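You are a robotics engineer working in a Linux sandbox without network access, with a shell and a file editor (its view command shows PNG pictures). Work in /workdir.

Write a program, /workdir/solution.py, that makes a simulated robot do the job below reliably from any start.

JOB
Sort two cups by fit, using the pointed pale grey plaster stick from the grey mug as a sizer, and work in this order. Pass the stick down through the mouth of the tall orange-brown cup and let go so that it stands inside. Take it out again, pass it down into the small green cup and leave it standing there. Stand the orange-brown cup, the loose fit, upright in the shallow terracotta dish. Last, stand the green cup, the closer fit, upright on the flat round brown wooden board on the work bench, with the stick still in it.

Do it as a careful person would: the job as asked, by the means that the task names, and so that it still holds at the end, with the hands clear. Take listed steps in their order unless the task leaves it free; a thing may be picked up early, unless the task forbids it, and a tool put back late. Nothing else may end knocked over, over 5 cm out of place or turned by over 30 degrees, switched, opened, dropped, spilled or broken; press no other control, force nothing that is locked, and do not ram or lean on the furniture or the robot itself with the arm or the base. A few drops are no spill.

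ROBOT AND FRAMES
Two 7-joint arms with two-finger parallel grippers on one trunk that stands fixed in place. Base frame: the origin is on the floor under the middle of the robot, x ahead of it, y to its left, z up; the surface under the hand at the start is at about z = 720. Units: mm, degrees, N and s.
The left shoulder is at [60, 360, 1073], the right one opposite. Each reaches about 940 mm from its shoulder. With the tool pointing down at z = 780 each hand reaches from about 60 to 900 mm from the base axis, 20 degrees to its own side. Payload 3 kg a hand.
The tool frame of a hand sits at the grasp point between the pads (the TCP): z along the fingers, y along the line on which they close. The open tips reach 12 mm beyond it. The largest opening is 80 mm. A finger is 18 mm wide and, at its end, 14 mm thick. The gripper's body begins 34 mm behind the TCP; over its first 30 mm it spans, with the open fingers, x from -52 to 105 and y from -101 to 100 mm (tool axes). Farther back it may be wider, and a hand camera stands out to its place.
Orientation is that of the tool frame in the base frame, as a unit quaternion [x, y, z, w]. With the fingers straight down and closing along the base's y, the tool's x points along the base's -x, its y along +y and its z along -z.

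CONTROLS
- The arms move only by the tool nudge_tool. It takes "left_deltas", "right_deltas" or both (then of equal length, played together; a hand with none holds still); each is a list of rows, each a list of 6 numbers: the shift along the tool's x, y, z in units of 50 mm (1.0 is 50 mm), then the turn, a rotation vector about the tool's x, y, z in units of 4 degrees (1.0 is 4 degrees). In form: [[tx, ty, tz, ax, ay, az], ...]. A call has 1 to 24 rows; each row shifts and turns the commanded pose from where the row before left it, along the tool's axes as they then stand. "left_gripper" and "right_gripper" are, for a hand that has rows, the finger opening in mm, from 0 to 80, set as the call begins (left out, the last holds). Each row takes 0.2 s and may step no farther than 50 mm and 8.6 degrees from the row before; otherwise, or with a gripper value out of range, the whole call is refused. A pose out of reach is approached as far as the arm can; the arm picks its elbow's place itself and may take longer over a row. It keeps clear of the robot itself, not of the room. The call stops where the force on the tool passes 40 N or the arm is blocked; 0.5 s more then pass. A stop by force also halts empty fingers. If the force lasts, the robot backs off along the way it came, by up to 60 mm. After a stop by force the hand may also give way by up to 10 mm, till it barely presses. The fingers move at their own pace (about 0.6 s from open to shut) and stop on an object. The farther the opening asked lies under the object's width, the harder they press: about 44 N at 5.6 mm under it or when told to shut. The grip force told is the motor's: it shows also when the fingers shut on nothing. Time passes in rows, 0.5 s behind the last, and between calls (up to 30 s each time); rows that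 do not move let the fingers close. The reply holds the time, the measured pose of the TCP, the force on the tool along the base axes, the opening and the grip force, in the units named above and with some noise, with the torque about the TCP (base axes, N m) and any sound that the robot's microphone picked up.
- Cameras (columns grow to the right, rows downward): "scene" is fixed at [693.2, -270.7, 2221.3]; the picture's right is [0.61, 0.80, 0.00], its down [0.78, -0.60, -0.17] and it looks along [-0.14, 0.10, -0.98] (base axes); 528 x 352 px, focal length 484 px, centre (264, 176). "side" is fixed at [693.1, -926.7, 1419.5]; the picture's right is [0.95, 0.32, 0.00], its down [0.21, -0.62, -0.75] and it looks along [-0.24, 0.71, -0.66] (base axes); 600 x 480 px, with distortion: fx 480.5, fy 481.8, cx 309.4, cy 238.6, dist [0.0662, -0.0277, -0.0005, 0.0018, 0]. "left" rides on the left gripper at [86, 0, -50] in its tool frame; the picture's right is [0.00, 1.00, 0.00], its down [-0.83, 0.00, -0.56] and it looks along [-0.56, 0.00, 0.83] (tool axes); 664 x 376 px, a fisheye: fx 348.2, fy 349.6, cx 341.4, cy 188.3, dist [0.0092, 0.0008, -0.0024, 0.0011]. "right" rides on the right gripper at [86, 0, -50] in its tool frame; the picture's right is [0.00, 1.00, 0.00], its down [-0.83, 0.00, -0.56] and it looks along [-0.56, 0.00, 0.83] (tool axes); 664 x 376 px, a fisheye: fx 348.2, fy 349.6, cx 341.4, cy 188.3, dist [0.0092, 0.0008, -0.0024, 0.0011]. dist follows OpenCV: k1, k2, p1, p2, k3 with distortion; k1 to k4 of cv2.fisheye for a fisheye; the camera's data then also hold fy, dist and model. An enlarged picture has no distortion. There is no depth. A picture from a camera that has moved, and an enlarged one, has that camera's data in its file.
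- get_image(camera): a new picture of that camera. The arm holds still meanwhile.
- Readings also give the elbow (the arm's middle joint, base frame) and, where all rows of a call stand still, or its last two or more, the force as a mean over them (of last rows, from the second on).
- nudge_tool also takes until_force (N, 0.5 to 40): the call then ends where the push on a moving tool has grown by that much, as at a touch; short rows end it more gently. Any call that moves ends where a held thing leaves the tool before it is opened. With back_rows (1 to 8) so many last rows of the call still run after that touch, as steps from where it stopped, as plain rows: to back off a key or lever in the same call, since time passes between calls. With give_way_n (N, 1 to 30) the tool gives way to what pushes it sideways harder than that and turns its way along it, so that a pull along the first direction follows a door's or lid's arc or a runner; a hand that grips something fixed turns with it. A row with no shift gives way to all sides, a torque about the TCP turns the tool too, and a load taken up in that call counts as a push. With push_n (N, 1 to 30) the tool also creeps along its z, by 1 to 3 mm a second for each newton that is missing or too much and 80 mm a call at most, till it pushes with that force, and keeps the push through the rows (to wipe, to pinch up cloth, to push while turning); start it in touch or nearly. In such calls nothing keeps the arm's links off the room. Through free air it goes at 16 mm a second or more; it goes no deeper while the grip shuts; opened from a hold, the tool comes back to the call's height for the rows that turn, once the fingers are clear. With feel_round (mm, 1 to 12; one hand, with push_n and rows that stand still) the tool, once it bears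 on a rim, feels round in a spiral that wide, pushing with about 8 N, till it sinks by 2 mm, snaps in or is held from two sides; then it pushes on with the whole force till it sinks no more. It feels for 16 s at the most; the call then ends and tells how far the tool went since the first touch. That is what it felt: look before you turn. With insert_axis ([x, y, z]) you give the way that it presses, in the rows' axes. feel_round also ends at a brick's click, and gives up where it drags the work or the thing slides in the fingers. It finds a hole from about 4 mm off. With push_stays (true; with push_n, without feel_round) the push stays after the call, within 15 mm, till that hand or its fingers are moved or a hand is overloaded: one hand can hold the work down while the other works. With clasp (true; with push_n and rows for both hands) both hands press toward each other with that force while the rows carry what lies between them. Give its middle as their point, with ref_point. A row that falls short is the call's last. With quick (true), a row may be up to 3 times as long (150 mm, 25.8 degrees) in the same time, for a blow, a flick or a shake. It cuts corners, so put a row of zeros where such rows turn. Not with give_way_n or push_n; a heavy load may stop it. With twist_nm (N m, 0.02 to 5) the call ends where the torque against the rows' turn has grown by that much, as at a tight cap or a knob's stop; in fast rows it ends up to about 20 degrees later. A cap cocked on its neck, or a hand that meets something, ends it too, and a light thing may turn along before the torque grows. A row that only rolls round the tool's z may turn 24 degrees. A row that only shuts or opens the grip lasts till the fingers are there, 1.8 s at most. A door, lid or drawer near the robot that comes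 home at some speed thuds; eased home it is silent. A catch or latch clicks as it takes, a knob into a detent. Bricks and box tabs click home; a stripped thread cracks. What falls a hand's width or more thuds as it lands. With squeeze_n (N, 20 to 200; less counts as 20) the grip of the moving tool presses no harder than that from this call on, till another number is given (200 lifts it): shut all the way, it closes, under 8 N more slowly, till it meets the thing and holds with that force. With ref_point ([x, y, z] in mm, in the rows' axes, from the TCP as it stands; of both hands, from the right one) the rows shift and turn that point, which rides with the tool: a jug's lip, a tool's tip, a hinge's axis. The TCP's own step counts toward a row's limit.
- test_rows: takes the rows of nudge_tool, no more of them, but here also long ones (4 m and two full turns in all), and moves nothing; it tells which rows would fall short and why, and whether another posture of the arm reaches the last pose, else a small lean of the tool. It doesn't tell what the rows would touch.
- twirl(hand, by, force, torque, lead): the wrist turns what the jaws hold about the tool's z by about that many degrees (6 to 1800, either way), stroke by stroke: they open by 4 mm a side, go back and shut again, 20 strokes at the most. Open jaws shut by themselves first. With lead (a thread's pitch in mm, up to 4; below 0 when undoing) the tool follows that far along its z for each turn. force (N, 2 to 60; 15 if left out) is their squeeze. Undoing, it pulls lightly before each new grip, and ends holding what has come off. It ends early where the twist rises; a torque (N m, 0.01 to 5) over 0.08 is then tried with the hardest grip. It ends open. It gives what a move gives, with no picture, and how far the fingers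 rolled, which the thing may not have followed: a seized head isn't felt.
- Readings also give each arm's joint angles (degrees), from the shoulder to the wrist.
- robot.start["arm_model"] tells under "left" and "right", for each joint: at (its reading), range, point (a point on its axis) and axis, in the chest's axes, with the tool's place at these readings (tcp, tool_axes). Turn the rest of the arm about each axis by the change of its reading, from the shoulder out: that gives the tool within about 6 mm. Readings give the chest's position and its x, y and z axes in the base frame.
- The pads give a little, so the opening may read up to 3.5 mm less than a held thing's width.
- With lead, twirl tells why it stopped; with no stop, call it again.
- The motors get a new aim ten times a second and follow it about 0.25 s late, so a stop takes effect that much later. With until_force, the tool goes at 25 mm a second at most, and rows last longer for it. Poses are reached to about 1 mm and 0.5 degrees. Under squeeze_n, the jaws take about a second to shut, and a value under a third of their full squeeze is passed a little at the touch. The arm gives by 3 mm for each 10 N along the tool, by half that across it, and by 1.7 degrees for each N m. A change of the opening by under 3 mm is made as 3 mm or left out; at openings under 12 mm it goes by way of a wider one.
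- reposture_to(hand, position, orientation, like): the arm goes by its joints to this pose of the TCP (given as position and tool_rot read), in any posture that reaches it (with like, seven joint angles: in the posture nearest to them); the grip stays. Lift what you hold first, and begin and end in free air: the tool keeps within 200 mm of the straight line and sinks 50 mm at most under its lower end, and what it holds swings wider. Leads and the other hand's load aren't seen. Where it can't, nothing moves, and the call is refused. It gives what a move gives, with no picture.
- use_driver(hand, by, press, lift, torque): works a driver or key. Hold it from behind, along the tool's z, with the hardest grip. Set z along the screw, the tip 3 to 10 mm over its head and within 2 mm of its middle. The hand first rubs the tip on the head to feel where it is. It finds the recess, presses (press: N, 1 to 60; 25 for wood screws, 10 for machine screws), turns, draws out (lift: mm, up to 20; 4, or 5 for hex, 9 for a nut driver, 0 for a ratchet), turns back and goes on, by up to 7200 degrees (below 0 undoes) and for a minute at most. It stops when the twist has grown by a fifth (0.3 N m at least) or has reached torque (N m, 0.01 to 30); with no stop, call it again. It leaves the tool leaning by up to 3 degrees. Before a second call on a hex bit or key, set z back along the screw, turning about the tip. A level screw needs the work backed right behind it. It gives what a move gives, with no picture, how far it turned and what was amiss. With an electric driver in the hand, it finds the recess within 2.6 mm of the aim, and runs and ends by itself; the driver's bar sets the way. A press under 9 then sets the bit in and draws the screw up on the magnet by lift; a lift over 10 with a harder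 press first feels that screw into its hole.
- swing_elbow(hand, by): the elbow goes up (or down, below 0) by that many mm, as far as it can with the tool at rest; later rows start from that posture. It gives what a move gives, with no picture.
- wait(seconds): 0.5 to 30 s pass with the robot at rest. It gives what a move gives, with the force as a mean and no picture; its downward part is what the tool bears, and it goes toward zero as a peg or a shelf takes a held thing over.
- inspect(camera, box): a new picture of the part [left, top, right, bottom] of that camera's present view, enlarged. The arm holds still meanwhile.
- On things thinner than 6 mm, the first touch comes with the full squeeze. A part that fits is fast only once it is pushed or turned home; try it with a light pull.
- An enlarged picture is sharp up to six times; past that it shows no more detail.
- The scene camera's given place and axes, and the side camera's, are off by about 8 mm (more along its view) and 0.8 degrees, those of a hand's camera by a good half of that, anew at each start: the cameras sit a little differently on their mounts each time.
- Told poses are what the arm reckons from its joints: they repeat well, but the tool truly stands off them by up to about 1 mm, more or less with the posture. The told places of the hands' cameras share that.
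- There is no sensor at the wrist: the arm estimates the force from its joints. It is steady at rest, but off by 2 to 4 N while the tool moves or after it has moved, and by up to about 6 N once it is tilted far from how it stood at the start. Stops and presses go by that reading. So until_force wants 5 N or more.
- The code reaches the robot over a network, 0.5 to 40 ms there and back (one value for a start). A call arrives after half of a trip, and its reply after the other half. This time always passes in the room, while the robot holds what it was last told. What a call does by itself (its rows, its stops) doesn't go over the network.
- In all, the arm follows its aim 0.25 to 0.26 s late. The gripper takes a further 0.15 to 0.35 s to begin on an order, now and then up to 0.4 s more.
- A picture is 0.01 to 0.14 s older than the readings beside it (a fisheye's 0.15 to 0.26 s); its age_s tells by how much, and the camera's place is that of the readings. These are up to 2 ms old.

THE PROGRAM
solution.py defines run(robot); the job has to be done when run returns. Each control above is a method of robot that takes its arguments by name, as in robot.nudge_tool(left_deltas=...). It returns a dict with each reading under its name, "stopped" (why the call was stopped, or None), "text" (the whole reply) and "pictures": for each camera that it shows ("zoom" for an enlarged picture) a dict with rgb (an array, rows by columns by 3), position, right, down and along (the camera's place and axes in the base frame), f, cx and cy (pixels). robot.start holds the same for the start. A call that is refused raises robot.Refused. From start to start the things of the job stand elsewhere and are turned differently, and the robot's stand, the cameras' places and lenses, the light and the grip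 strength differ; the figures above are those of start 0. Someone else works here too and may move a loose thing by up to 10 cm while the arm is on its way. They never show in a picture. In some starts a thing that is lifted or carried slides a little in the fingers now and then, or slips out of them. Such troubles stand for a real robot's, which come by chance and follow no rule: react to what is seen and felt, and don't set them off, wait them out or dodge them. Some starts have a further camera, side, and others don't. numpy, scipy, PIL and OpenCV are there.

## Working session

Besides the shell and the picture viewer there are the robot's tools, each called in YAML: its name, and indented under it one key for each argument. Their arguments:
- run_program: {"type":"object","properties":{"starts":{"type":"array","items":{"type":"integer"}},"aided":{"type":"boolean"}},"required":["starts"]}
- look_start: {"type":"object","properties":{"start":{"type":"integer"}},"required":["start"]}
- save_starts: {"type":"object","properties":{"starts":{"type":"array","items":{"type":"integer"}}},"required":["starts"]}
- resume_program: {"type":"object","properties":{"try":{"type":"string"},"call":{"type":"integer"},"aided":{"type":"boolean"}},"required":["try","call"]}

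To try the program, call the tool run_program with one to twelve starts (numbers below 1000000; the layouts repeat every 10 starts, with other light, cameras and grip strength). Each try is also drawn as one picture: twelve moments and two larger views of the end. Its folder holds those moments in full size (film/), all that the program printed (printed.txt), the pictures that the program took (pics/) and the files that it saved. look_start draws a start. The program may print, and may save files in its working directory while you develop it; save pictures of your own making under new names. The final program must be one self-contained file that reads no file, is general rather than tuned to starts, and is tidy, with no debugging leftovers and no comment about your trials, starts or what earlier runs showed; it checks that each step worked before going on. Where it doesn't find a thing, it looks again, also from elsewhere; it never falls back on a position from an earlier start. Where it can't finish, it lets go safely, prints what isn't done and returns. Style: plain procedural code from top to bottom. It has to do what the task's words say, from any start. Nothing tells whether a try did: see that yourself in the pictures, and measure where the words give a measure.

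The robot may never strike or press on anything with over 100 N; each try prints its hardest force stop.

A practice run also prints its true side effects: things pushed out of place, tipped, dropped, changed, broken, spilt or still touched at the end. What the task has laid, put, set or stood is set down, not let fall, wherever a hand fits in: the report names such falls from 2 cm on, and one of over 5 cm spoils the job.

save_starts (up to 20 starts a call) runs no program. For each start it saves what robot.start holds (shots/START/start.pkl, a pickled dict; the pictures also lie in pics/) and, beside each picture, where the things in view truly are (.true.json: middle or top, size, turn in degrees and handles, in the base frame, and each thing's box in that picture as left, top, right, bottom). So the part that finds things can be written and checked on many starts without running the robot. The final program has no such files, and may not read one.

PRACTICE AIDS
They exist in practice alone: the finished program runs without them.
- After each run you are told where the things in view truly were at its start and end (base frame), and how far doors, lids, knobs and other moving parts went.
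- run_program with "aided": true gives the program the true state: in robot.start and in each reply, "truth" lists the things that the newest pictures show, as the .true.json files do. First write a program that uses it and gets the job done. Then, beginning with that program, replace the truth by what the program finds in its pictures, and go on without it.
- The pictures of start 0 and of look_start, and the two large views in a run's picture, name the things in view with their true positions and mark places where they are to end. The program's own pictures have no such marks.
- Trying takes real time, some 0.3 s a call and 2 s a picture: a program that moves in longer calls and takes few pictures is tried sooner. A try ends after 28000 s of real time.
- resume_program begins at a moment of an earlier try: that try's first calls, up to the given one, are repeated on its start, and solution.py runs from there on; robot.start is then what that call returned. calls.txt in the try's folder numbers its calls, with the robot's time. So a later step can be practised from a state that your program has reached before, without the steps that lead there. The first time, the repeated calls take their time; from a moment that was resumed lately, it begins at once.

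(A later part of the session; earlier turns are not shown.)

```bash
cd /workdir && cat build.sh && wc -l src/*.py && cat src/a_head.py src/b_see.py
```

```text
#!/bin/bash
cd /workdir
cat src/a_head.py src/b_see.py src/c_cal.py src/d_move.py src/e_plan.py src/f_job.py > full.py
grep -v '#DEV' full.py > P.py
if [ "$1" = final ]; then cp P.py solution.py; else cat full.py src/z_dev.py $1 > solution.py; fi
python -c "import solution"
  164 src/a_head.py
  248 src/b_see.py
   54 src/c_cal.py
  288 src/d_move.py
  110 src/e_plan.py
  236 src/f_job.py
   32 src/x_collect.py
   47 src/x_pinch.py
   24 src/x_reach.py
   15 src/x_slip1.py
   56 src/z_dev.py
 1274 total
"""Sort two cups by fit with the plaster stick, then stand each cup in its place.

Lengths are in mm and angles in degrees, in the base frame.
A hand's pose is (x, y, z, yaw, pitch): the jaws always close level, and a pitch above zero
swings the fingers from straight down toward the yaw's direction.
A thing's place is (foot x, y, z, axis x, y, z): all things of the job are bodies of revolution.
"""
from collections import namedtuple
from itertools import combinations, product

import cv2
import numpy as np
from scipy.optimize import least_squares
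from scipy.spatial.transform import Rotation

STEPS = [("stick", "brown cup"), ("stick", "green cup"), ("brown cup", "dish"), ("green cup", "board")]
MOST_MOVES = 30

UP = np.array([0.0, 0.0, 1.0])
BENCH_Z = 720.0
BENCH_AREA = np.array([[330.0, -750.0], [900.0, 620.0]])
TRAVEL_Z = 970.0
HOVER_Z = 880.0
CAMERA_PLACE = np.array([86.0, 0.0, -50.0])
CAMERA_SIGHT = np.array([-0.48, 0.0, 0.877])

# Outer profile as (height, radius), radius of the mouth, height of the floor inside, and how far from round it is.
SHAPES = {
    "stick": dict(profile=[(0, 4.2), (50.5, 8.7), (62, 16), (85, 12.3), (112, 2)], mouth=0, floor=112, rough=2.0),
    "mug": dict(profile=[(0, 30), (58, 31.5)], mouth=27.7, floor=6, rough=0.7),
    "mug handle": dict(profile=[(0, 6), (32, 6), (37, 3)], mouth=0, floor=0, rough=0.7),
    "brown cup": dict(profile=[(0, 29), (12, 37), (94, 39), (98, 37)], mouth=33.8, floor=7, rough=0.7),
    "green cup": dict(profile=[(0, 22), (15, 25), (59, 25), (62, 24)], mouth=20.8, floor=6, rough=0.7),
    "dish": dict(profile=[(0, 74), (34, 94.5), (40, 91.5)], mouth=88, floor=7, rough=0.7),
    "board": dict(profile=[(0, 95), (9, 95)], mouth=0, floor=9, rough=0.7),
    "wheel": dict(profile=[(0, 92), (262, 92)], mouth=0, floor=0, rough=0.7),
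}

# Ranges of log brightness, log(red / blue) and log(green / red), against the grey of the bench.
COLOURS = {
    "stick": [(0.05, 1.6), (-0.25, 0.14), (-0.09, 0.12)],
    "mug": [(-0.7, 0.9), (-0.25, 0.1), (-0.06, 0.12)],
    "mug handle": [(-0.7, 0.9), (-0.25, 0.1), (-0.06, 0.12)],
    "brown cup": [(-1.3, 1.0), (0.35, 1.2), (-0.62, -0.21)],
    "green cup": [(-1.0, 1.0), (0.12, 0.8), (-0.03, 0.2)],
    "dish": [(-0.8, 1.0), (0.35, 1.2), (-0.62, -0.21)],
    "board": [(-0.8, 0.8), (0.1, 0.52), (-0.26, -0.06)],
    "wheel": [(-1.5, 1.0), (0.3, 1.4), (-1.0, -0.32)],
}
COLOUR_BLUR = np.array([0.08, 0.03, 0.015], np.float32)
EDGE_WEIGHTS = np.array([1.0, 1.5, 2.5], np.float32)
FOUND = 0.33

# Ways to hold a thing: how high on its axis, where the TCP stands from there (tool axes), the hand's pitch
# when the thing is upright, the opening to come with, and a cost for the less liked.
Grip = namedtuple("Grip", "at offset tilt opening cost")
TOP_GRIP = Grip(89, (0, 0, 0), 0, 38, 0)
NARROW_GRIP = TOP_GRIP._replace(opening=29, cost=1)
GRIPS = {
    "stick": [TOP_GRIP, NARROW_GRIP] + [Grip(70, (0, 0, -4), tilt, 48, 6) for tilt in (-60, -45, 45, 60)],
    "brown cup": [Grip(90, (0, aside, 0), tilt, 28, abs(tilt) / 8) for aside in (-36, 36) for tilt in (0, -35, 35, -55, 55)],
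    "green cup": [Grip(48, (0, 0, -3), tilt, 68, cost) for tilt, cost in ((-56, 0), (-50, 0.5), (-62, 0.5))],
}
WIDTHS = {"stick": (19, 38), "brown cup": (3, 12), "green cup": (43, 54)}

random = np.random.default_rng(0)


class Trouble(Exception):
    """The job cannot go on."""


# ---------------------------------------------------------------- geometry

def unit(vectors):
    return vectors / (np.linalg.norm(vectors, axis=-1, keepdims=True) + 1e-9)


def heading(degrees):
    return np.array([np.cos(np.radians(degrees)), np.sin(np.radians(degrees)), 0.0])


def bearing(vector):
    return np.degrees(np.arctan2(vector[1], vector[0]))


def lean(place):
    return np.degrees(np.arccos(np.clip(place[5], -1, 1)))


def height(name):
    return SHAPES[name]["profile"][-1][0]


def radius(name):
    return max(r for _, r in SHAPES[name]["profile"])


def middle(name, place):
    return place[..., :3] + 0.7 * height(name) * place[..., 3:]


def top(name, place):
    return place[:3] + height(name) * place[3:]


def apart(a, b):
    return np.linalg.norm(a[..., :2] - b[..., :2], axis=-1)


def surface(name, place):
    """Points all over a thing's outer wall and round its mouth."""
    heights = np.linspace(0, height(name), int(height(name) / 6) + 2)
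    rings = np.c_[heights, np.interp(heights, *np.array(SHAPES[name]["profile"]).T)]
    if SHAPES[name]["mouth"]:
        rings = np.vstack([rings, [height(name), SHAPES[name]["mouth"] - 1.5]])
    across = unit(np.cross(place[3:], [0.6, 0.5, -0.6]))
    turn = np.linspace(0, 2 * np.pi, int(2.5 * radius(name)))[:, None]
    spokes = np.cos(turn) * across + np.sin(turn) * np.cross(place[3:], across)
    return np.vstack([place[:3] + h * place[3:] + r * spokes for h, r in rings])


def floor_under(bench, name, spots):
    """The level that this thing would rest on at these spots: the bench, or the floor of a larger thing."""
    level = np.full(spots.shape[:-1], BENCH_Z)
    for other, place in bench.items():
        if radius(other) > radius(name) and lean(place) < 5 and not (other == "mug" and name == "green cup"):
            level = np.where(apart(spots, place) < radius(other), np.maximum(level, place[2] + SHAPES[other]["floor"]), level)
    return level


def stands_in(bench, name, holder):
    room, tilt = (SHAPES[holder]["mouth"], 45) if name == "stick" else (35, 5)
    waist = bench[name][:3] + height(name) / 2 * bench[name][3:]
    return lean(bench[holder]) < 5 and lean(bench[name]) < tilt and apart(waist, bench[holder]) < room


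def sunk(bench, name):
    """Whether this is the stick, deep in the brown cup, where the fingers fit only in the middle of the mouth."""
    return name == "stick" and stands_in(bench, name, "brown cup")


def tool_axes(pose):
    """The tool's x, y and z axes as the columns of a matrix."""
    return Rotation.from_euler("ZY", [pose[3], 180 - pose[4]], degrees=True).as_matrix()


def hand_boxes(opening):
    """The hand as boxes (low corner, high corner) in its tool frame, from the fingers to the wrist."""
    w = opening / 2
    return np.array([
        [(-9, w, -6), (9, w + 14.2, 12)], [(-9, -w - 14.2, -6), (9, -w, 12)],
        [(-10, w + 4, -14), (10, w + 20, -8)], [(-10, -w - 20, -14), (10, -w - 4, -8)],
        [(-11, w + 4, -34), (11, w + 26, -16)], [(-11, -w - 26, -34), (11, -w - 4, -16)],
        [(-20, -101, -108), (20, 101, -34)],
        [(-53, -18, -82), (-20, 18, -42)],
        [(20, -10, -98), (75, 10, -68)], [(72, -22, -82), (108, 22, -45)],
        [(-48, -48, -260), (48, 48, -108)],
        [(-148, -80, -260), (148, 80, -175)], [(-80, -148, -260), (80, 148, -175)],
    ], float)


def box_corners(boxes):
    return np.array([list(product(*box.T)) for box in boxes])


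# ---------------------------------------------------------------- cameras

def camera_of(picture, mount):
    """A hand camera's model, corrected by its mount's error (shift and turn in its own axes)."""
    told = Rotation.from_matrix(np.array([picture["right"], picture["down"], picture["along"]]).T)
    return dict(eye=np.array(picture["position"]) + told.apply(mount[:3]),
                axes=(told * Rotation.from_rotvec(mount[3:], degrees=True)).as_matrix(),
                focal=np.array([picture["f"], picture["fy"]]),
                centre=np.array([picture["cx"], picture["cy"]]),
                lens=np.r_[picture["dist"][3::-1], 1.0])


def project(view, points):
    local = (points - view["eye"]) @ view["axes"]
    aside = np.hypot(local[..., 0], local[..., 1]) + 1e-9
    angle = np.minimum(np.arctan2(aside, local[..., 2]), 1.5)
    scale = angle * np.polyval(view["lens"], angle ** 2) / aside
    return view["centre"] + view["focal"] * local[..., :2] * scale[..., None]


def back_project(view, pixels, z):
    """Where the rays of these pixels meet the level z."""
    flat = (pixels - view["centre"]) / view["focal"]
    bent = angle = np.linalg.norm(flat, axis=-1, keepdims=True)
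    for _ in range(4):
        angle = bent / np.polyval(view["lens"], angle ** 2)
    rays = np.concatenate([np.sin(angle) * unit(flat), np.cos(angle)], -1) @ view["axes"].T
    return view["eye"] + rays * ((z - view["eye"][2]) / np.minimum(rays[..., 2], -0.01))[..., None]


def sample(image, pixels):
    return cv2.remap(image, pixels.astype(np.float32), None, cv2.INTER_LINEAR)


def log_colours(picture):
    return np.log(cv2.GaussianBlur(picture["rgb"].astype(np.float32), (0, 0), 0.8) + 8)


def bench_grey(pictures):
    pixels = np.vstack([log_colours(p)[20:260:4, 120:-120:4].reshape(-1, 3) for p in pictures])
    return np.median(pixels[np.ptp(pixels, axis=1) < 0.4], axis=0)


def hide(view, bodies):
    """This view without the pixels that these bodies cover."""
    hidden = np.zeros(view["free"].shape, np.uint8)
    for points in bodies:
        cv2.fillConvexPoly(hidden, cv2.convexHull(project(view, points).astype(np.int32)), 1)
    return {**view, "free": view["free"] * (1 - cv2.dilate(hidden, np.ones((9, 9), np.uint8)))}


def view_of(picture, mount, grey):
    """A picture made ready for fitting: its camera, its colours and the pixels that the hand leaves free."""
    view = camera_of(picture, mount)
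    red, green, blue = np.moveaxis(log_colours(picture) - grey, -1, 0)
    view["colours"] = np.dstack([(red + green + blue) / 3, red - blue, green - red]).astype(np.float32)
    view["free"] = np.ones(red.shape, np.float32)
    return hide(view, picture["fingers"])


# ---------------------------------------------------------------- finding things

def likeness(name, colours):
    low, high = np.array(COLOURS[name], np.float32).T
    inside = np.clip(0.5 + np.minimum(colours - low, high - colours) / (4 * COLOUR_BLUR), 0, 1)
    return inside[..., 0] * inside[..., 1] * inside[..., 2]


def outlines(name, places, eye, detail):
    """The closed lines that a thing shows to the eye at each of these places, with a weight for each point."""
    h, r = np.array(SHAPES[name]["profile"], float).T
    foot, axis = places[:, None, :3], places[:, None, 3:]
    eye_height = ((eye - foot) * axis).sum(-1)
    toward = eye - foot - eye_height[..., None] * axis + 1e-4
    side = np.cross(axis, unit(toward))

    def turned(heights, radii, angles):
        spokes = np.cos(angles)[..., None] * unit(toward) + np.sin(angles)[..., None] * side
        return foot + heights[:, None] * axis + radii[:, None] * spokes

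    grazing = (r[:-1] + np.diff(r) / np.diff(h) * (eye_height - h[:-1])) / np.linalg.norm(toward, axis=-1)
    grazing = np.arccos(np.clip(np.c_[np.sign(eye_height), grazing, np.sign(h[-1] - eye_height)], -1, 1))
    steps = np.linspace(0, 2 * len(h) - 1, (2 * len(h) - 1) * detail + 1)
    blend = np.maximum(0, 1 - abs(np.r_[steps, steps[-2:0:-1]][:, None] - np.arange(2 * len(h))))
    angles = np.repeat(grazing, 2, axis=1)[:, 1:-1] @ blend.T
    angles[:, len(steps):] *= -1
    heights = blend @ np.repeat(h, 2)
    weights = abs(np.sin(angles)) > 1e-6
    if name == "stick":
        # A standing stick's shaft is mostly hidden in its holder.
        weights = weights & ((heights > 58) | (places[:, 5:] < 0.7) | (places[:, 2:3] > BENCH_Z + 40))
    lines = [(turned(heights, blend @ np.repeat(r, 2), angles), weights)]
    if SHAPES[name]["mouth"]:
        ring = np.linspace(0, -2 * np.pi, 4 * detail, endpoint=False)
        mouth = turned(np.full_like(ring, h[-1] - 1), np.full_like(ring, SHAPES[name]["mouth"]), ring)
        lines.append((mouth, 0.6 * (eye_height > h[-1]) * np.ones_like(ring)))
    return lines


def match(name, places, views, slack=0.0, detail=12):
    """How well the views show the thing at each place, from 0 to 1: its colour inside an edge all round."""
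    found = seen = whole = 0
    for view in views:
        distance = np.linalg.norm(places[:, :3] + places[:, 3:] * height(name) / 2 - view["eye"], axis=1)
        gap = np.hypot(1.5, np.hypot(slack, SHAPES[name]["rough"]) * view["focal"][0] / distance)[:, None, None]
        for points, weights in outlines(name, places, view["eye"], detail):
            pixels = project(view, points)
            along = np.roll(pixels, -1, axis=1) - np.roll(pixels, 1, axis=1)
            outward = unit(along[..., ::-1] * [-1, 1]) * gap * np.resize([0.6, 1.0, 1.4], (pixels.shape[1], 1))
            inner, outer = sample(view["colours"], pixels - outward), sample(view["colours"], pixels + outward)
            edge = np.linalg.norm((inner - outer) * EDGE_WEIGHTS, axis=-1)
            weights = weights * np.linalg.norm(along, axis=-1)
            free = weights * sample(view["free"], pixels)
            found += (free * likeness(name, inner) * edge / (edge + 0.2)).sum(1)
            seen += free.sum(1)
            whole += weights.sum(1)
    return found / (seen + 0.1 * whole / len(views) + 1e-9)


def resting(name, places, bench):
    """These places, raised or lowered so that the thing rests on what is under it."""
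    h, r = np.array(SHAPES[name]["profile"], float).T
    rings = places[:, None, :3] + h[:, None] * places[:, None, 3:]
    lowest = rings[..., 2] - r * np.sqrt(np.maximum(0, 1 - places[:, 5:] ** 2))
    return places + np.outer((floor_under(bench, name, rings) - lowest).max(1), np.r_[UP, 0, 0, 0])


def guesses(name, view, bench, upright, count=5000):
    """Random places of the thing that would put it on pixels of its colour."""
    odds = (likeness(name, view["colours"]) * view["free"]).ravel().astype(float) + 1e-9
    rows, columns = np.unravel_index(random.choice(odds.size, count, p=odds / odds.sum()), view["free"].shape)
    slant = np.radians(random.choice([0] if upright else [8, 16, 30, 60, 80, 90, 100], count))
    turn = random.uniform(0, 2 * np.pi, count)
    axes = np.c_[np.sin(slant) * np.cos(turn), np.sin(slant) * np.sin(turn), np.cos(slant)]
    places = resting(name, np.c_[np.zeros((count, 3)), axes], {})
    spots = back_project(view, np.c_[columns, rows].astype(float), middle(name, places)[:, 2] + 5)
    places[:, :2] = (spots - middle(name, places))[:, :2] + random.normal(0, radius(name) / 3, (count, 2))
    return resting(name, places, bench)


def refine(name, places, views, bench, upright, spread):
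    """Improves these places by ever smaller random changes; returns the best one and its match."""
    lever = 0.7 * height(name)
    while spread > 0.2:
        trials = np.repeat(places[:, None], 30 if upright else 80, axis=1)
        shift, swing = random.normal(0, spread, (2, *trials.shape[:2], 3)) * random.random((2, *trials.shape[:2], 1))
        shift[:, 0] = swing[:, 0] = 0
        axes = trials[..., 3:] if upright else unit(trials[..., 3:] + 3 * swing / lever)
        trials = np.concatenate([middle(name, trials) + shift - lever * axes, axes], -1)
        trials = resting(name, trials.reshape(-1, 6), bench).reshape(trials.shape)
        scores = match(name, trials.reshape(-1, 6), views, 0.7 * spread, 4 if spread > 2 else 16).reshape(len(places), -1)
        best = np.argsort(-scores.max(1))[:max(2, len(places) * 2 // 3)]
        places = trials[best, scores.argmax(1)[best]]
        spread *= 0.75 if upright else 0.82
    return places[0], match(name, places[:1], views)[0]


def search(name, views, bench, upright=True, near=None):
    """The best place for a thing in these views, anywhere on the bench or near a spot, and its match."""
    places = np.vstack([guesses(name, view, bench, upright) for view in views])
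    spots = middle(name, places)[:, :2]
    keep = ((spots > BENCH_AREA[0]) & (spots < BENCH_AREA[1])).all(1)
    if near is not None:
        keep &= apart(spots, near) < 140
    places = random.permutation(places[keep])[:2000 if upright else 6000]
    if not len(places):
        return np.r_[0, 0, 0, UP], 0.0
    spread = 2 + radius(name) / 7
    return refine(name, places[np.argsort(-match(name, places, views, spread, 3))[:24]], views, bench, upright, spread)


def best_place(name, views, bench, near=None):
    """As search, for a thing that may stand, lean or lie."""
    place, score = search(name, views, bench, True, near)
    if name == "stick" or (name in GRIPS and score < 0.5):
        tipped, tipped_score = search(name, views, bench, False, near)
        if tipped_score > score + 0.02 and lean(tipped) > 6:
            return tipped, tipped_score
    return place, score


def held_place(view, assumed, position, axes):
    """The place of the held stick, which may have slid or turned between the pads from the place assumed."""
    place = assumed
    for spread in (1, 0.7, 0.5, 0.3, 0.15):
        slides = random.normal(0, spread, (600, 3)) * [4, 1, 4] @ axes.T
        turns = Rotation.from_rotvec(random.normal(0, spread, (600, 3)) * [3, 10, 0] @ axes.T, degrees=True)
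        trials = np.vstack([place, np.c_[position + turns.apply(place[:3] - position) + slides, turns.apply(place[3:])]])
        strayed = np.linalg.norm(middle("stick", trials) - middle("stick", assumed), axis=1)
        place = trials[(match("stick", trials, [view], 2 * spread, 8) - 0.004 * strayed).argmax()]
    before, after = match("stick", np.array([assumed, place]), [view])
    dev("held %.2f" % before, "stick", place, after, [view])  #DEV
    return place if after > max(FOUND, before + 0.05) and np.linalg.norm(place - assumed) > 6 else assumed


def greys_in_cup(view, cup):
    """Rows of (eye, ray, how grey) for the rays that pass through the brown cup's mouth."""
    grid = np.mgrid[-36:37:1.5, -36:37:1.5, 0:1].reshape(3, -1).T
    spots = top("brown cup", cup) + grid[np.linalg.norm(grid, axis=1) < 36]
    pixels = project(view, spots)[None]
    brightness, red_blue, green_red = sample(view["colours"], pixels)[0].T
    redness = red_blue - 1.5 * green_red
    wall = redness > np.median(redness) - 0.25
    wall_redness = np.maximum(0.3, np.polyval(np.polyfit(brightness[wall], redness[wall], 1), brightness))
    rows = np.c_[np.tile(view["eye"], (len(spots), 1)), unit(spots - view["eye"]), np.clip(2.1 - 2.5 * redness / wall_redness, 0, 1)]
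    return rows[sample(view["free"], pixels)[0] > 0.9]


def place_in_cup(views, cup):
    """The stick's place in the brown cup by the grey that shows in its mouth, and the share of that grey it explains."""
    rows = np.vstack([greys_in_cup(view, cup) for view in views])
    heights = np.linspace(1, height("stick") - 1, 23)[:, None]
    radii = np.interp(heights, *np.array(SHAPES["stick"]["profile"]).T)

    def place_of(ends):
        slant = (ends[2:] - ends[:2]) / height("stick")
        return np.r_[cup[:2] + ends[:2], cup[2] + SHAPES["brown cup"]["floor"] + 4 * np.hypot(*slant),
                     slant, np.sqrt(max(0.1, 1 - slant @ slant))]

    def misfit(ends, softness, rows):
        foot, axis = np.split(place_of(ends), 2)
        eyes, rays = rows[:, :3] - foot, rows[:, 3:6]
        crossings = eyes + ((heights - eyes @ axis) / (rays @ axis))[..., None] * rays
        depth = (radii - np.linalg.norm(crossings - heights[..., None] * axis, axis=-1)).max(0)
        return np.clip(0.5 + depth / softness, 0, 1) - rows[:, 6]

    starts = [np.zeros(4)] + [np.r_[-5 * heading(b)[:2], 28 * heading(b)[:2]] for b in range(0, 360, 30)]
    ends = min(starts, key=lambda start: (misfit(start, 8, rows[::3]) ** 2).sum())
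    ends = least_squares(misfit, ends + 1, args=(8, rows[::3])).x
    fit = least_squares(misfit, ends, args=(3, rows))
    place = place_of(fit.x)
    if lean(place) < 6:
        place = np.r_[place[:2] + 65 * place[3:5], cup[2] + SHAPES["brown cup"]["floor"], UP]
    return place, 1 - ((fit.fun ** 2).sum() + 100) / ((rows[:, 6] ** 2).sum() + 100)


def wheel_place(view, bench):
    """Where the near end of the potter's wheel with its tall pail stands, by its red housing, or None."""
    view = hide(view, [surface(name, bench[name]) for name in ("dish", "brown cup")])
    red = (likeness("wheel", view["colours"]) * view["free"] > 0.5).astype(np.uint8)
    rows, columns = np.nonzero(cv2.erode(red, np.ones((5, 5), np.uint8)))
    spots = back_project(view, np.c_[columns, rows].astype(float), BENCH_Z + 60)
    if len(spots) < 500:
        return None
    front = np.median(spots[spots[:, 0] < np.percentile(spots[:, 0], 3)], axis=0)
    return np.r_[front[0] + radius("wheel") - 4, front[1], BENCH_Z, UP]
```

```bash
cd /workdir && cat src/c_cal.py src/d_move.py
```

```text
# ---------------------------------------------------------------- the cameras' mounts

def bench_map(view, grid):
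    """The marks on the bench as this view shows them from above, and where they can be trusted."""
    pixels = project(view, grid)
    colours = sample(view["colours"], pixels)
    marks = cv2.GaussianBlur(colours[..., 0], (0, 0), 1) - cv2.GaussianBlur(colours[..., 0], (0, 0), 6)
    steep = unit(view["eye"] - grid)[..., 2] > 0.6
    bare = (abs(colours[..., 1]) < 0.3) & (abs(colours[..., 2]) < 0.1)
    return marks, steep & bare & (sample(view["free"], pixels) > 0.99)


def shared_marks(views, centre, reach, half=18):
    """Rows of (view, other view, pixel, other pixel) for the marks on the bench that two views share."""
    steps = np.arange(-280.0, 280.0)
    grid = np.dstack([*np.meshgrid(centre[0] + steps, centre[1] + steps, indexing="ij"), np.full((560, 560), BENCH_Z)])
    maps = [bench_map(view, grid) for view in views]
    wide = half + reach
    pairs = []
    for a, b in combinations(range(len(views)), 2):
        for i, j in product(range(wide, len(steps) - wide, 24), repeat=2):
            patch, around = np.s_[i - half:i + half, j - half:j + half], np.s_[i - wide:i + wide, j - wide:j + wide]
            if not (maps[a][1][patch].all() and maps[b][1][patch].all()):
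                continue
            fit = cv2.matchTemplate(maps[b][0][around], maps[a][0][patch], cv2.TM_CCOEFF_NORMED)
            u, v = np.unravel_index(fit.argmax(), fit.shape)
            if fit[u, v] < 0.8 or min(u, v) == 0 or max(u, v) == 2 * reach:
                continue
            before, after = fit[[u - 1, u], [v, v - 1]], fit[[u + 1, u], [v, v + 1]]
            shift = np.array([u, v]) - reach + (before - after) / (2 * (before + after - 2 * fit[u, v]) - 1e-9)
            pairs.append([a, b, *project(views[a], grid[i, j]), *project(views[b], grid[i, j] + np.r_[shift, 0])])
    return np.array(pairs).reshape(-1, 6)


def mount_error(pictures, grey, centre):
    """The error of a camera's mount that makes its pictures of the bench agree, or None if they do not."""
    def disagreement(mount, pairs):
        spots = np.zeros((2, len(pairs), 3))
        for (k, picture), end in product(enumerate(pictures), (0, 1)):
            mine = pairs[:, end] == k
            spots[end, mine] = back_project(camera_of(picture, mount), pairs[mine, 2 + 2 * end:4 + 2 * end], BENCH_Z)
        return (spots[0] - spots[1])[:, :2].ravel()

    mount = np.zeros(6)
    for reach in (24, 4):
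        pairs = shared_marks([view_of(p, mount, grey) for p in pictures], centre, reach)
        if len(pairs) < 30:
            return None
        fit = least_squares(disagreement, mount, loss="soft_l1", f_scale=0.3, args=(pairs,))
        mount = fit.x
    print("cal", len(pairs), mount.round(2), np.median(abs(fit.fun)).round(2))  #DEV
    return mount if np.median(abs(fit.fun)) < 0.6 else None


# ---------------------------------------------------------------- moving

def read(arm, quantity):
    return arm["reading"][arm["name"] + "_" + quantity]


def frame_of(arm):
    return np.array(read(arm, "position")), Rotation.from_quat(read(arm, "tool_rot")).as_matrix()


def note(arm, reading):
    """Takes in a reading; the yaw counts on past a half turn, as the wrist does."""
    arm["reading"] = reading
    position, axes = frame_of(arm)
    yaw = arm["pose"][3] + (bearing(axes[:, 1]) - 90 - arm["pose"][3] + 180) % 360 - 180
    arm["pose"] = np.r_[position, yaw, np.degrees(np.arctan2(axes[:, 2] @ heading(yaw), -axes[2, 2]))]


def shifted(pose, shift):
    return pose + np.r_[shift, 0, 0]


def backed(pose, distance):
    return shifted(pose, -distance * tool_axes(pose)[:, 2])


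def at_least(pose, z):
    return shifted(pose, max(0, z - pose[2]) * UP)


def between(start, end, step, turn):
    count = max(np.linalg.norm(end[:3] - start[:3]) / step, np.linalg.norm(end[3:] - start[3:]) / turn, 1)
    return np.linspace(start, end, int(np.ceil(count)) + 1)[1:]


def rows_through(arm, poses):
    position, axes = frame_of(arm)
    rows = []
    for pose in poses:
        turn = Rotation.from_matrix(axes.T @ tool_axes(pose)).as_rotvec(degrees=True)
        rows.append(np.r_[(pose[:3] - position) @ axes / 50, turn / 4].tolist())
        position, axes = pose[:3], tool_axes(pose)
    return rows


def play(arm, rows, **options):
    note(arm, arm["robot"].nudge_tool(**{arm["name"] + "_deltas": rows}, **options))
    return not arm["reading"]["stopped"]


def move(arm, pose, step=40, **options):
    """Goes straight to a pose, by so many mm a row; False if the move was stopped."""
    poses = between(arm["pose"], pose, step, min(7, 2 + step / 8))
    return all(play(arm, rows_through(arm, poses[k:k + 24]), **options) for k in range(0, len(poses), 24))


def feel(arm, pose, step=5):
    """Goes slowly to a pose and ends at a touch; False if it touched."""
    return move(arm, pose, step, until_force=6)


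def high_road(start, end):
    return [at_least(start, TRAVEL_Z), at_least(end, TRAVEL_Z), end]


def travel(arm, pose):
    """Goes to a pose by way of a height that clears all things, once the other arm is out of the way."""
    if arm["other"]["out"]:
        park(arm["other"])
    arm["out"] = True
    for stage in high_road(arm["pose"], pose):
        if abs(stage - arm["pose"]).max() > 3 and not move(arm, stage):
            return False
    return abs(pose - arm["pose"]).max() < 8


def park(arm):
    move(arm, at_least(arm["pose"], TRAVEL_Z))
    move(arm, np.array([400, 450 * arm["side"], 1100, 0, 0]))
    arm["out"] = False


def set_jaws(arm, opening, squeeze=30):
    play(arm, [[0.0] * 6] * 3, squeeze_n=squeeze, **{arm["name"] + "_gripper": float(np.clip(opening, 0, 80))})
    return read(arm, "gripper_width")


def reachable(arm, path):
    poses = np.vstack([between(a, b, 400, 60) for a, b in zip([arm["pose"], *path], path)])
    reply = arm["robot"].test_rows(**{arm["name"] + "_deltas": rows_through(arm, poses[:24])})
    return "fall short" not in reply["text"]


def shoulder(arm):
    return np.array([60, 360 * arm["side"]])


def yaw_range(arm, spot):
    """The yaws that the wrist can take over this spot."""
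    outward = bearing(spot[:2] - shoulder(arm))
    return outward - 45 * arm["side"] + np.array([-150, 150])


# ---------------------------------------------------------------- looking

def in_base(arm, local):
    """A place that is given in the tool's frame, in the base frame."""
    position, axes = frame_of(arm)
    return np.r_[position + axes @ local[:3], axes @ local[3:]]


def in_tool(arm, place):
    position, axes = frame_of(arm)
    return np.r_[(place[:3] - position) @ axes, place[3:] @ axes]


def photograph(arm):
    note(arm, arm["robot"].wait(seconds=0.5))
    picture = dict(arm["robot"].get_image(camera=arm["name"])["pictures"][arm["name"]])
    position, axes = frame_of(arm)
    picture["fingers"] = position + box_corners(hand_boxes(read(arm, "gripper_width"))[:6]) @ axes.T
    return picture


def look(arm):
    return view_of(photograph(arm), arm["mount"], arm["grey"])


def pose_to_see(spot, distance, yaw, pitch):
    """The pose that has this spot in the free part of the hand camera's picture."""
    pose = np.array([*spot, yaw, pitch], float)
    return shifted(pose, -tool_axes(pose) @ (CAMERA_PLACE + distance * CAMERA_SIGHT))


def sweep(arm, x=620):
    """Pictures of this arm's half of the bench from high up."""
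    pictures = []
    for y in (420, 120):
        travel(arm, pose_to_see([x, y * arm["side"], BENCH_Z], 430, 0, -20))
        pictures.append(photograph(arm))
    return pictures


def calibrate(arm):
    """Finds the error of the hand camera's mount; returns the views that it took."""
    pictures = sweep(arm)
    arm["grey"] = bench_grey(pictures)
    for y in (170, 60):
        centre = np.array([580, y * arm["side"], BENCH_Z])
        for distance, turn, pitch in ((240, 0, 0), (300, -90, -10), (260, -160, -30)):
            travel(arm, pose_to_see(centre, distance, turn * arm["side"], pitch))
            pictures.append(photograph(arm))
        arm["mount"] = mount_error(pictures, arm["grey"], centre)
        if arm["mount"] is not None:
            return [view_of(picture, arm["mount"], arm["grey"]) for picture in pictures]
    raise Trouble(f"the {arm['name']} hand's pictures of the bench do not agree")


def hunt(arms, bench, name, views=()):
    """Searches the whole bench for a thing, in these views and then in new ones."""
    for x in (620, 520, 720, None):
        if views:
            place, score = best_place(name, views, bench)
            dev("hunt", name, place, score, views)  #DEV
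            if score > FOUND:
                return update(bench, name, place)
        if x:
            views = [view_of(picture, arm["mount"], arm["grey"]) for arm in arms for picture in sweep(arm, x)]
    raise Trouble(f"the {name} is nowhere to be seen")


def survey(arms, bench):
    """Calibrates both hand cameras and finds all things of the job."""
    seen = [calibrate(arm) for arm in arms]
    for name in ("board", "dish", "brown cup", "green cup", "stick"):
        hunt(arms, bench, name, seen[0][:2] + seen[1][:2])
    views = seen[0] + seen[1]
    bench["mug"], score = search("mug", views, bench, near=bench["stick"])
    dev("mug", "mug", bench["mug"], score, views)  #DEV
    if score < FOUND - 0.05:
        hunt(arms, bench, "mug", views)
    handles = np.array([np.r_[bench["mug"][:3] + 44 * UP + 33 * heading(b), heading(b)] for b in range(0, 360, 5)])
    bench["mug handle"] = handles[match("mug handle", handles, views).argmax()]
    wheel = wheel_place(views[0], bench)
    dev("wheel", wheel)  #DEV
    if wheel is not None:
        bench["wheel"] = wheel


def riders(bench, name):
    """The things that go along with this one."""
    if name == "mug" and "mug handle" in bench:
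        return ["mug handle"] + ["stick"] * bool(stands_in(bench, "stick", name))
    return ["stick"] if "cup" in name and "stick" in bench and stands_in(bench, "stick", name) else []


def update(bench, name, place):
    if name in bench and apart(place, bench[name]) > 8:
        for rider in riders(bench, name):
            bench[rider] = bench[rider] + np.r_[place[:3] - bench[name][:3], 0, 0, 0]
    bench[name] = place


def in_sight(view, name, place):
    pixels = project(view, surface(name, place)[None, ::7])
    return sample(view["free"], pixels).mean() > 0.75


def check_neighbours(bench, name, views):
    """Notes the new places of the things round this one that someone has moved."""
    for other in ("board", "dish", "brown cup", "green cup", "mug"):
        showing = [view for view in views if in_sight(view, other, bench[other])]
        if other != name and showing and apart(bench[other], bench[name]) < 250:
            before = match(other, bench[other][None], showing, 2)[0]
            if before < FOUND:
                place, score = search(other, views, bench, near=bench[other])
                dev("neighbour %.2f" % before, other, place, score, views)  #DEV
                if score > max(FOUND + 0.05, before + 0.1):
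                    update(bench, other, place)


def by_reach(arms, spots):
    """Both arms, the one first that reaches these spots with more ease; the arm at work is preferred."""
    return sorted(arms, key=lambda arm: max(apart(spot, shoulder(arm)) for spot in spots) - 150 * arm["out"])


def peer_into_cup(arm, bench):
    """Looks straight down into the brown cup from three places; True if the stick is in it."""
    yaw = np.clip(arm["pose"][3], *(yaw_range(arm, bench["brown cup"]) + [90, -90]))
    poses = [pose_to_see(bench["brown cup"][:3] + 55 * heading(yaw + turn), 275, yaw, -22) for turn in (180, 60, -60)]
    travel(arm, poses[0])
    views = []
    for pose in poses:
        move(arm, pose)
        views.append(look(arm))
    cup, score = refine("brown cup", bench["brown cup"][None], views, bench, True, 6)
    if score < FOUND:
        return False
    bench["brown cup"] = cup
    place, score = place_in_cup(views, cup)
    dev("peer", "stick", place, score, views)  #DEV
    if score > 0.6:
        bench["stick"] = place
    return score > 0.6


def locate(arms, bench, name, bound_for=()):
    """Looks at a thing from two sides and notes its place; searches for it if it is not there."""
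    for _ in range(4):
        spot = middle(name, bench[name])
        arm = by_reach(arms, [spot, *bound_for])[0]
        if name == "stick" and apart(spot, bench["brown cup"]) < 50 and peer_into_cup(arm, bench):
            return
        low, high = yaw_range(arm, spot)
        first = np.clip(arm["pose"][3], low, high)
        views = []
        for yaw in (first, first + 80 * np.sign((low + high) / 2 - first)):
            travel(arm, np.r_[spot[:2] - 15 * heading(yaw)[:2], TRAVEL_Z, yaw, 0])
            views.append(look(arm))
        check_neighbours(bench, name, views)
        place, score = best_place(name, views, bench, near=spot)
        dev("locate", name, place, score, views)  #DEV
        if score < FOUND:
            hunt(arms, bench, name)
            continue
        update(bench, name, place)
        if apart(middle(name, place), spot) < 60 and not sunk(bench, name):
            return
    raise Trouble(f"the {name} cannot be made out")


def confirm(bench, name, view):
    """Takes a last look at a thing from close by; returns how far off its known place it is, infinite if unseen."""
    known = bench[name]
    if lean(known) > 5:
        score = match(name, known[None], [view], 3)[0]
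        dev("confirm tipped", name, known, score, [view])  #DEV
        return 0.0 if score > FOUND else np.inf
    place, score = refine(name, known[None], [view], bench, True, 2.5)
    if score < FOUND + 0.12:
        place, score = max((place, score), search(name, [view], bench, near=known), key=lambda found: found[1])
    dev("confirm", name, place, score, [view])  #DEV
    if score < FOUND:
        return np.inf
    update(bench, name, place)
    return apart(place, known)
```

```bash
cd /workdir && cat src/e_plan.py
```

```text
# ---------------------------------------------------------------- planning

def obstacles(bench, without):
    return np.vstack([surface(name, place) for name, place in bench.items() if name not in without])


def clearance(pose, opening, points, bench):
    """The least gap between the hand in this pose and these points or the ground."""
    boxes, axes = hand_boxes(opening), tool_axes(pose)
    local = (points[apart(points, pose) < 320] - pose[:3]) @ axes
    gap = 100.0
    for low, high in boxes:
        near = local[(local[:, 2] > low[2] - 15) & (local[:, 2] < high[2] + 15)]
        gap = np.linalg.norm(near - np.clip(near, low, high), axis=1).min(initial=gap)
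    corners = pose[:3] + box_corners(boxes) @ axes.T
    flat = {name: bench[name] for name in ("board", "dish")}
    return min(gap, (corners[..., 2] - floor_under(flat, "stick", corners)).min())


def standing_in(bench, holder):
    return np.r_[bench[holder][:3] + SHAPES[holder]["floor"] * UP, UP]


def free_spot(bench, name):
    """A place on the bare bench, among the things of the job and near the mug, that has room all round."""
    spots = random.dirichlet(np.full(5, 0.4), 2000) @ [bench[k][:2] for k in ("mug", "dish", "board", "brown cup", "green cup")]
    room = np.min([apart(spots, middle(other, place)) - radius(other) for other, place in bench.items() if other != name], axis=0)
    return np.r_[spots[(8 * np.minimum(room, radius(name) + 50) - apart(spots, bench["mug"])).argmax()], BENCH_Z, UP]


def holding_pose(place, grip, yaw, pitch):
    pose = np.r_[place[:3] + grip.at * place[3:], yaw, pitch]
    return shifted(pose, tool_axes(pose) @ grip.offset)


def attitudes(arm, place, grip):
    """The yaws and pitches from which this grip meets a thing at this place."""
    low, high = yaw_range(arm, place)
    if lean(place) < 5:
        return [(yaw, grip.tilt) for yaw in np.arange(low - 30, high + 30, 10)]
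    turns = [(bearing(place[3:]) + 180 * k, grip.tilt + lean(place) * (1 if k % 2 else -1)) for k in range(-3, 4)]
    return [(yaw, pitch) for yaw, pitch in turns if low - 30 < yaw < high + 30 and abs(pitch) < 80]


def ways(arm, bench, place, grips, points, yaw_before):
    """The grips and poses in which the hand fits round a thing at this place, the roomiest and handiest first."""
    options = []
    for grip in grips:
        for yaw, pitch in attitudes(arm, place, grip):
            pose = holding_pose(place, grip, yaw, pitch)
            room = clearance(pose, grip.opening, points, bench)
            if room > 0.5:
                room = min(room, *(clearance(backed(pose, d), grip.opening, points, bench) for d in (12, 30, 60)))
            if room > 0.5:
                cost = grip.cost + abs(yaw - yaw_before) / 150 - 1.5 * np.log(min(room, 12)) - 2 * tool_axes(pose)[0, 2]
                cost += 3 * sum(np.linalg.norm(pose - failed) < 45 for failed in arm["failed"])
                options.append((cost, grip, pose))
    return [option[1:] for option in sorted(options, key=lambda option: option[0])]


def way_in(pose):
    """From the hover to the thing."""
    return [at_least(backed(pose, 60), HOVER_Z), backed(pose, 60), pose]


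def way_over(bench, name, grip, start, end):
    """From a pose that holds a thing, up and over the other things to above another pose."""
    others = [other for other in bench if other not in (name, *riders(bench, name), "wheel")]
    track = between(start, end, 15, 15)
    reach = radius(name) + abs(grip.offset[1]) + 20
    tops = [surface(other, bench[other])[:, 2].max() for other in others
            if apart(track, middle(other, bench[other])).min() < radius(other) + reach]
    z = max([BENCH_Z + 10, *tops]) + 18 + grip.at
    points = obstacles(bench, (name, *riders(bench, name)))
    while min(clearance(at_least(pose, z), grip.opening, points, bench) for pose in track) < 8 and z < TRAVEL_Z:
        z += 15
    return [at_least(start, z), at_least(end, z)]


def plan_set_down(arm, bench, name, grip, start, goal, lead=()):
    """A pose in reach for standing a held thing at the goal, or None."""
    grip = NARROW_GRIP if grip == TOP_GRIP else grip
    for _, pose in ways(arm, bench, goal, [grip], obstacles(bench, (name, *riders(bench, name))), start[3])[:20]:
        if reachable(arm, [*lead, *way_over(bench, name, grip, start, pose), pose, backed(pose, 60)]):
            return pose
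    return None


def plan(arm, bench, name, goal):
    """A grip and a pose to take a thing in, such that this arm can stand it at the goal, or None."""
    upright = {rider: standing_in(bench, name) for rider in riders(bench, name)}
    points = obstacles({**bench, **upright}, ["stick"] if name == "stick" else [])
    if sunk(bench, name):
        # In the cup's mouth the open fingers have play only across the line on which they close.
        options = [(grip, pose) for grip, pose in ways(arm, bench, standing_in(bench, "brown cup"), [NARROW_GRIP], points, arm["pose"][3])
                   if abs((bench[name][:3] - pose[:3]) @ tool_axes(pose)[:, 1]) < 1.2]
    else:
        options = ways(arm, bench, bench[name], GRIPS[name], points, arm["pose"][3])
    failures = 0
    for grip, pose in options[:50]:
        lead = [*high_road(arm["pose"], way_in(pose)[0])[:2], *way_in(pose)[1:]]
        if reachable(arm, lead):
            if plan_set_down(arm, bench, name, grip, pose, goal, lead) is not None:
                return grip, pose
            failures += 1
            if failures > 4:
                break
    return None
```

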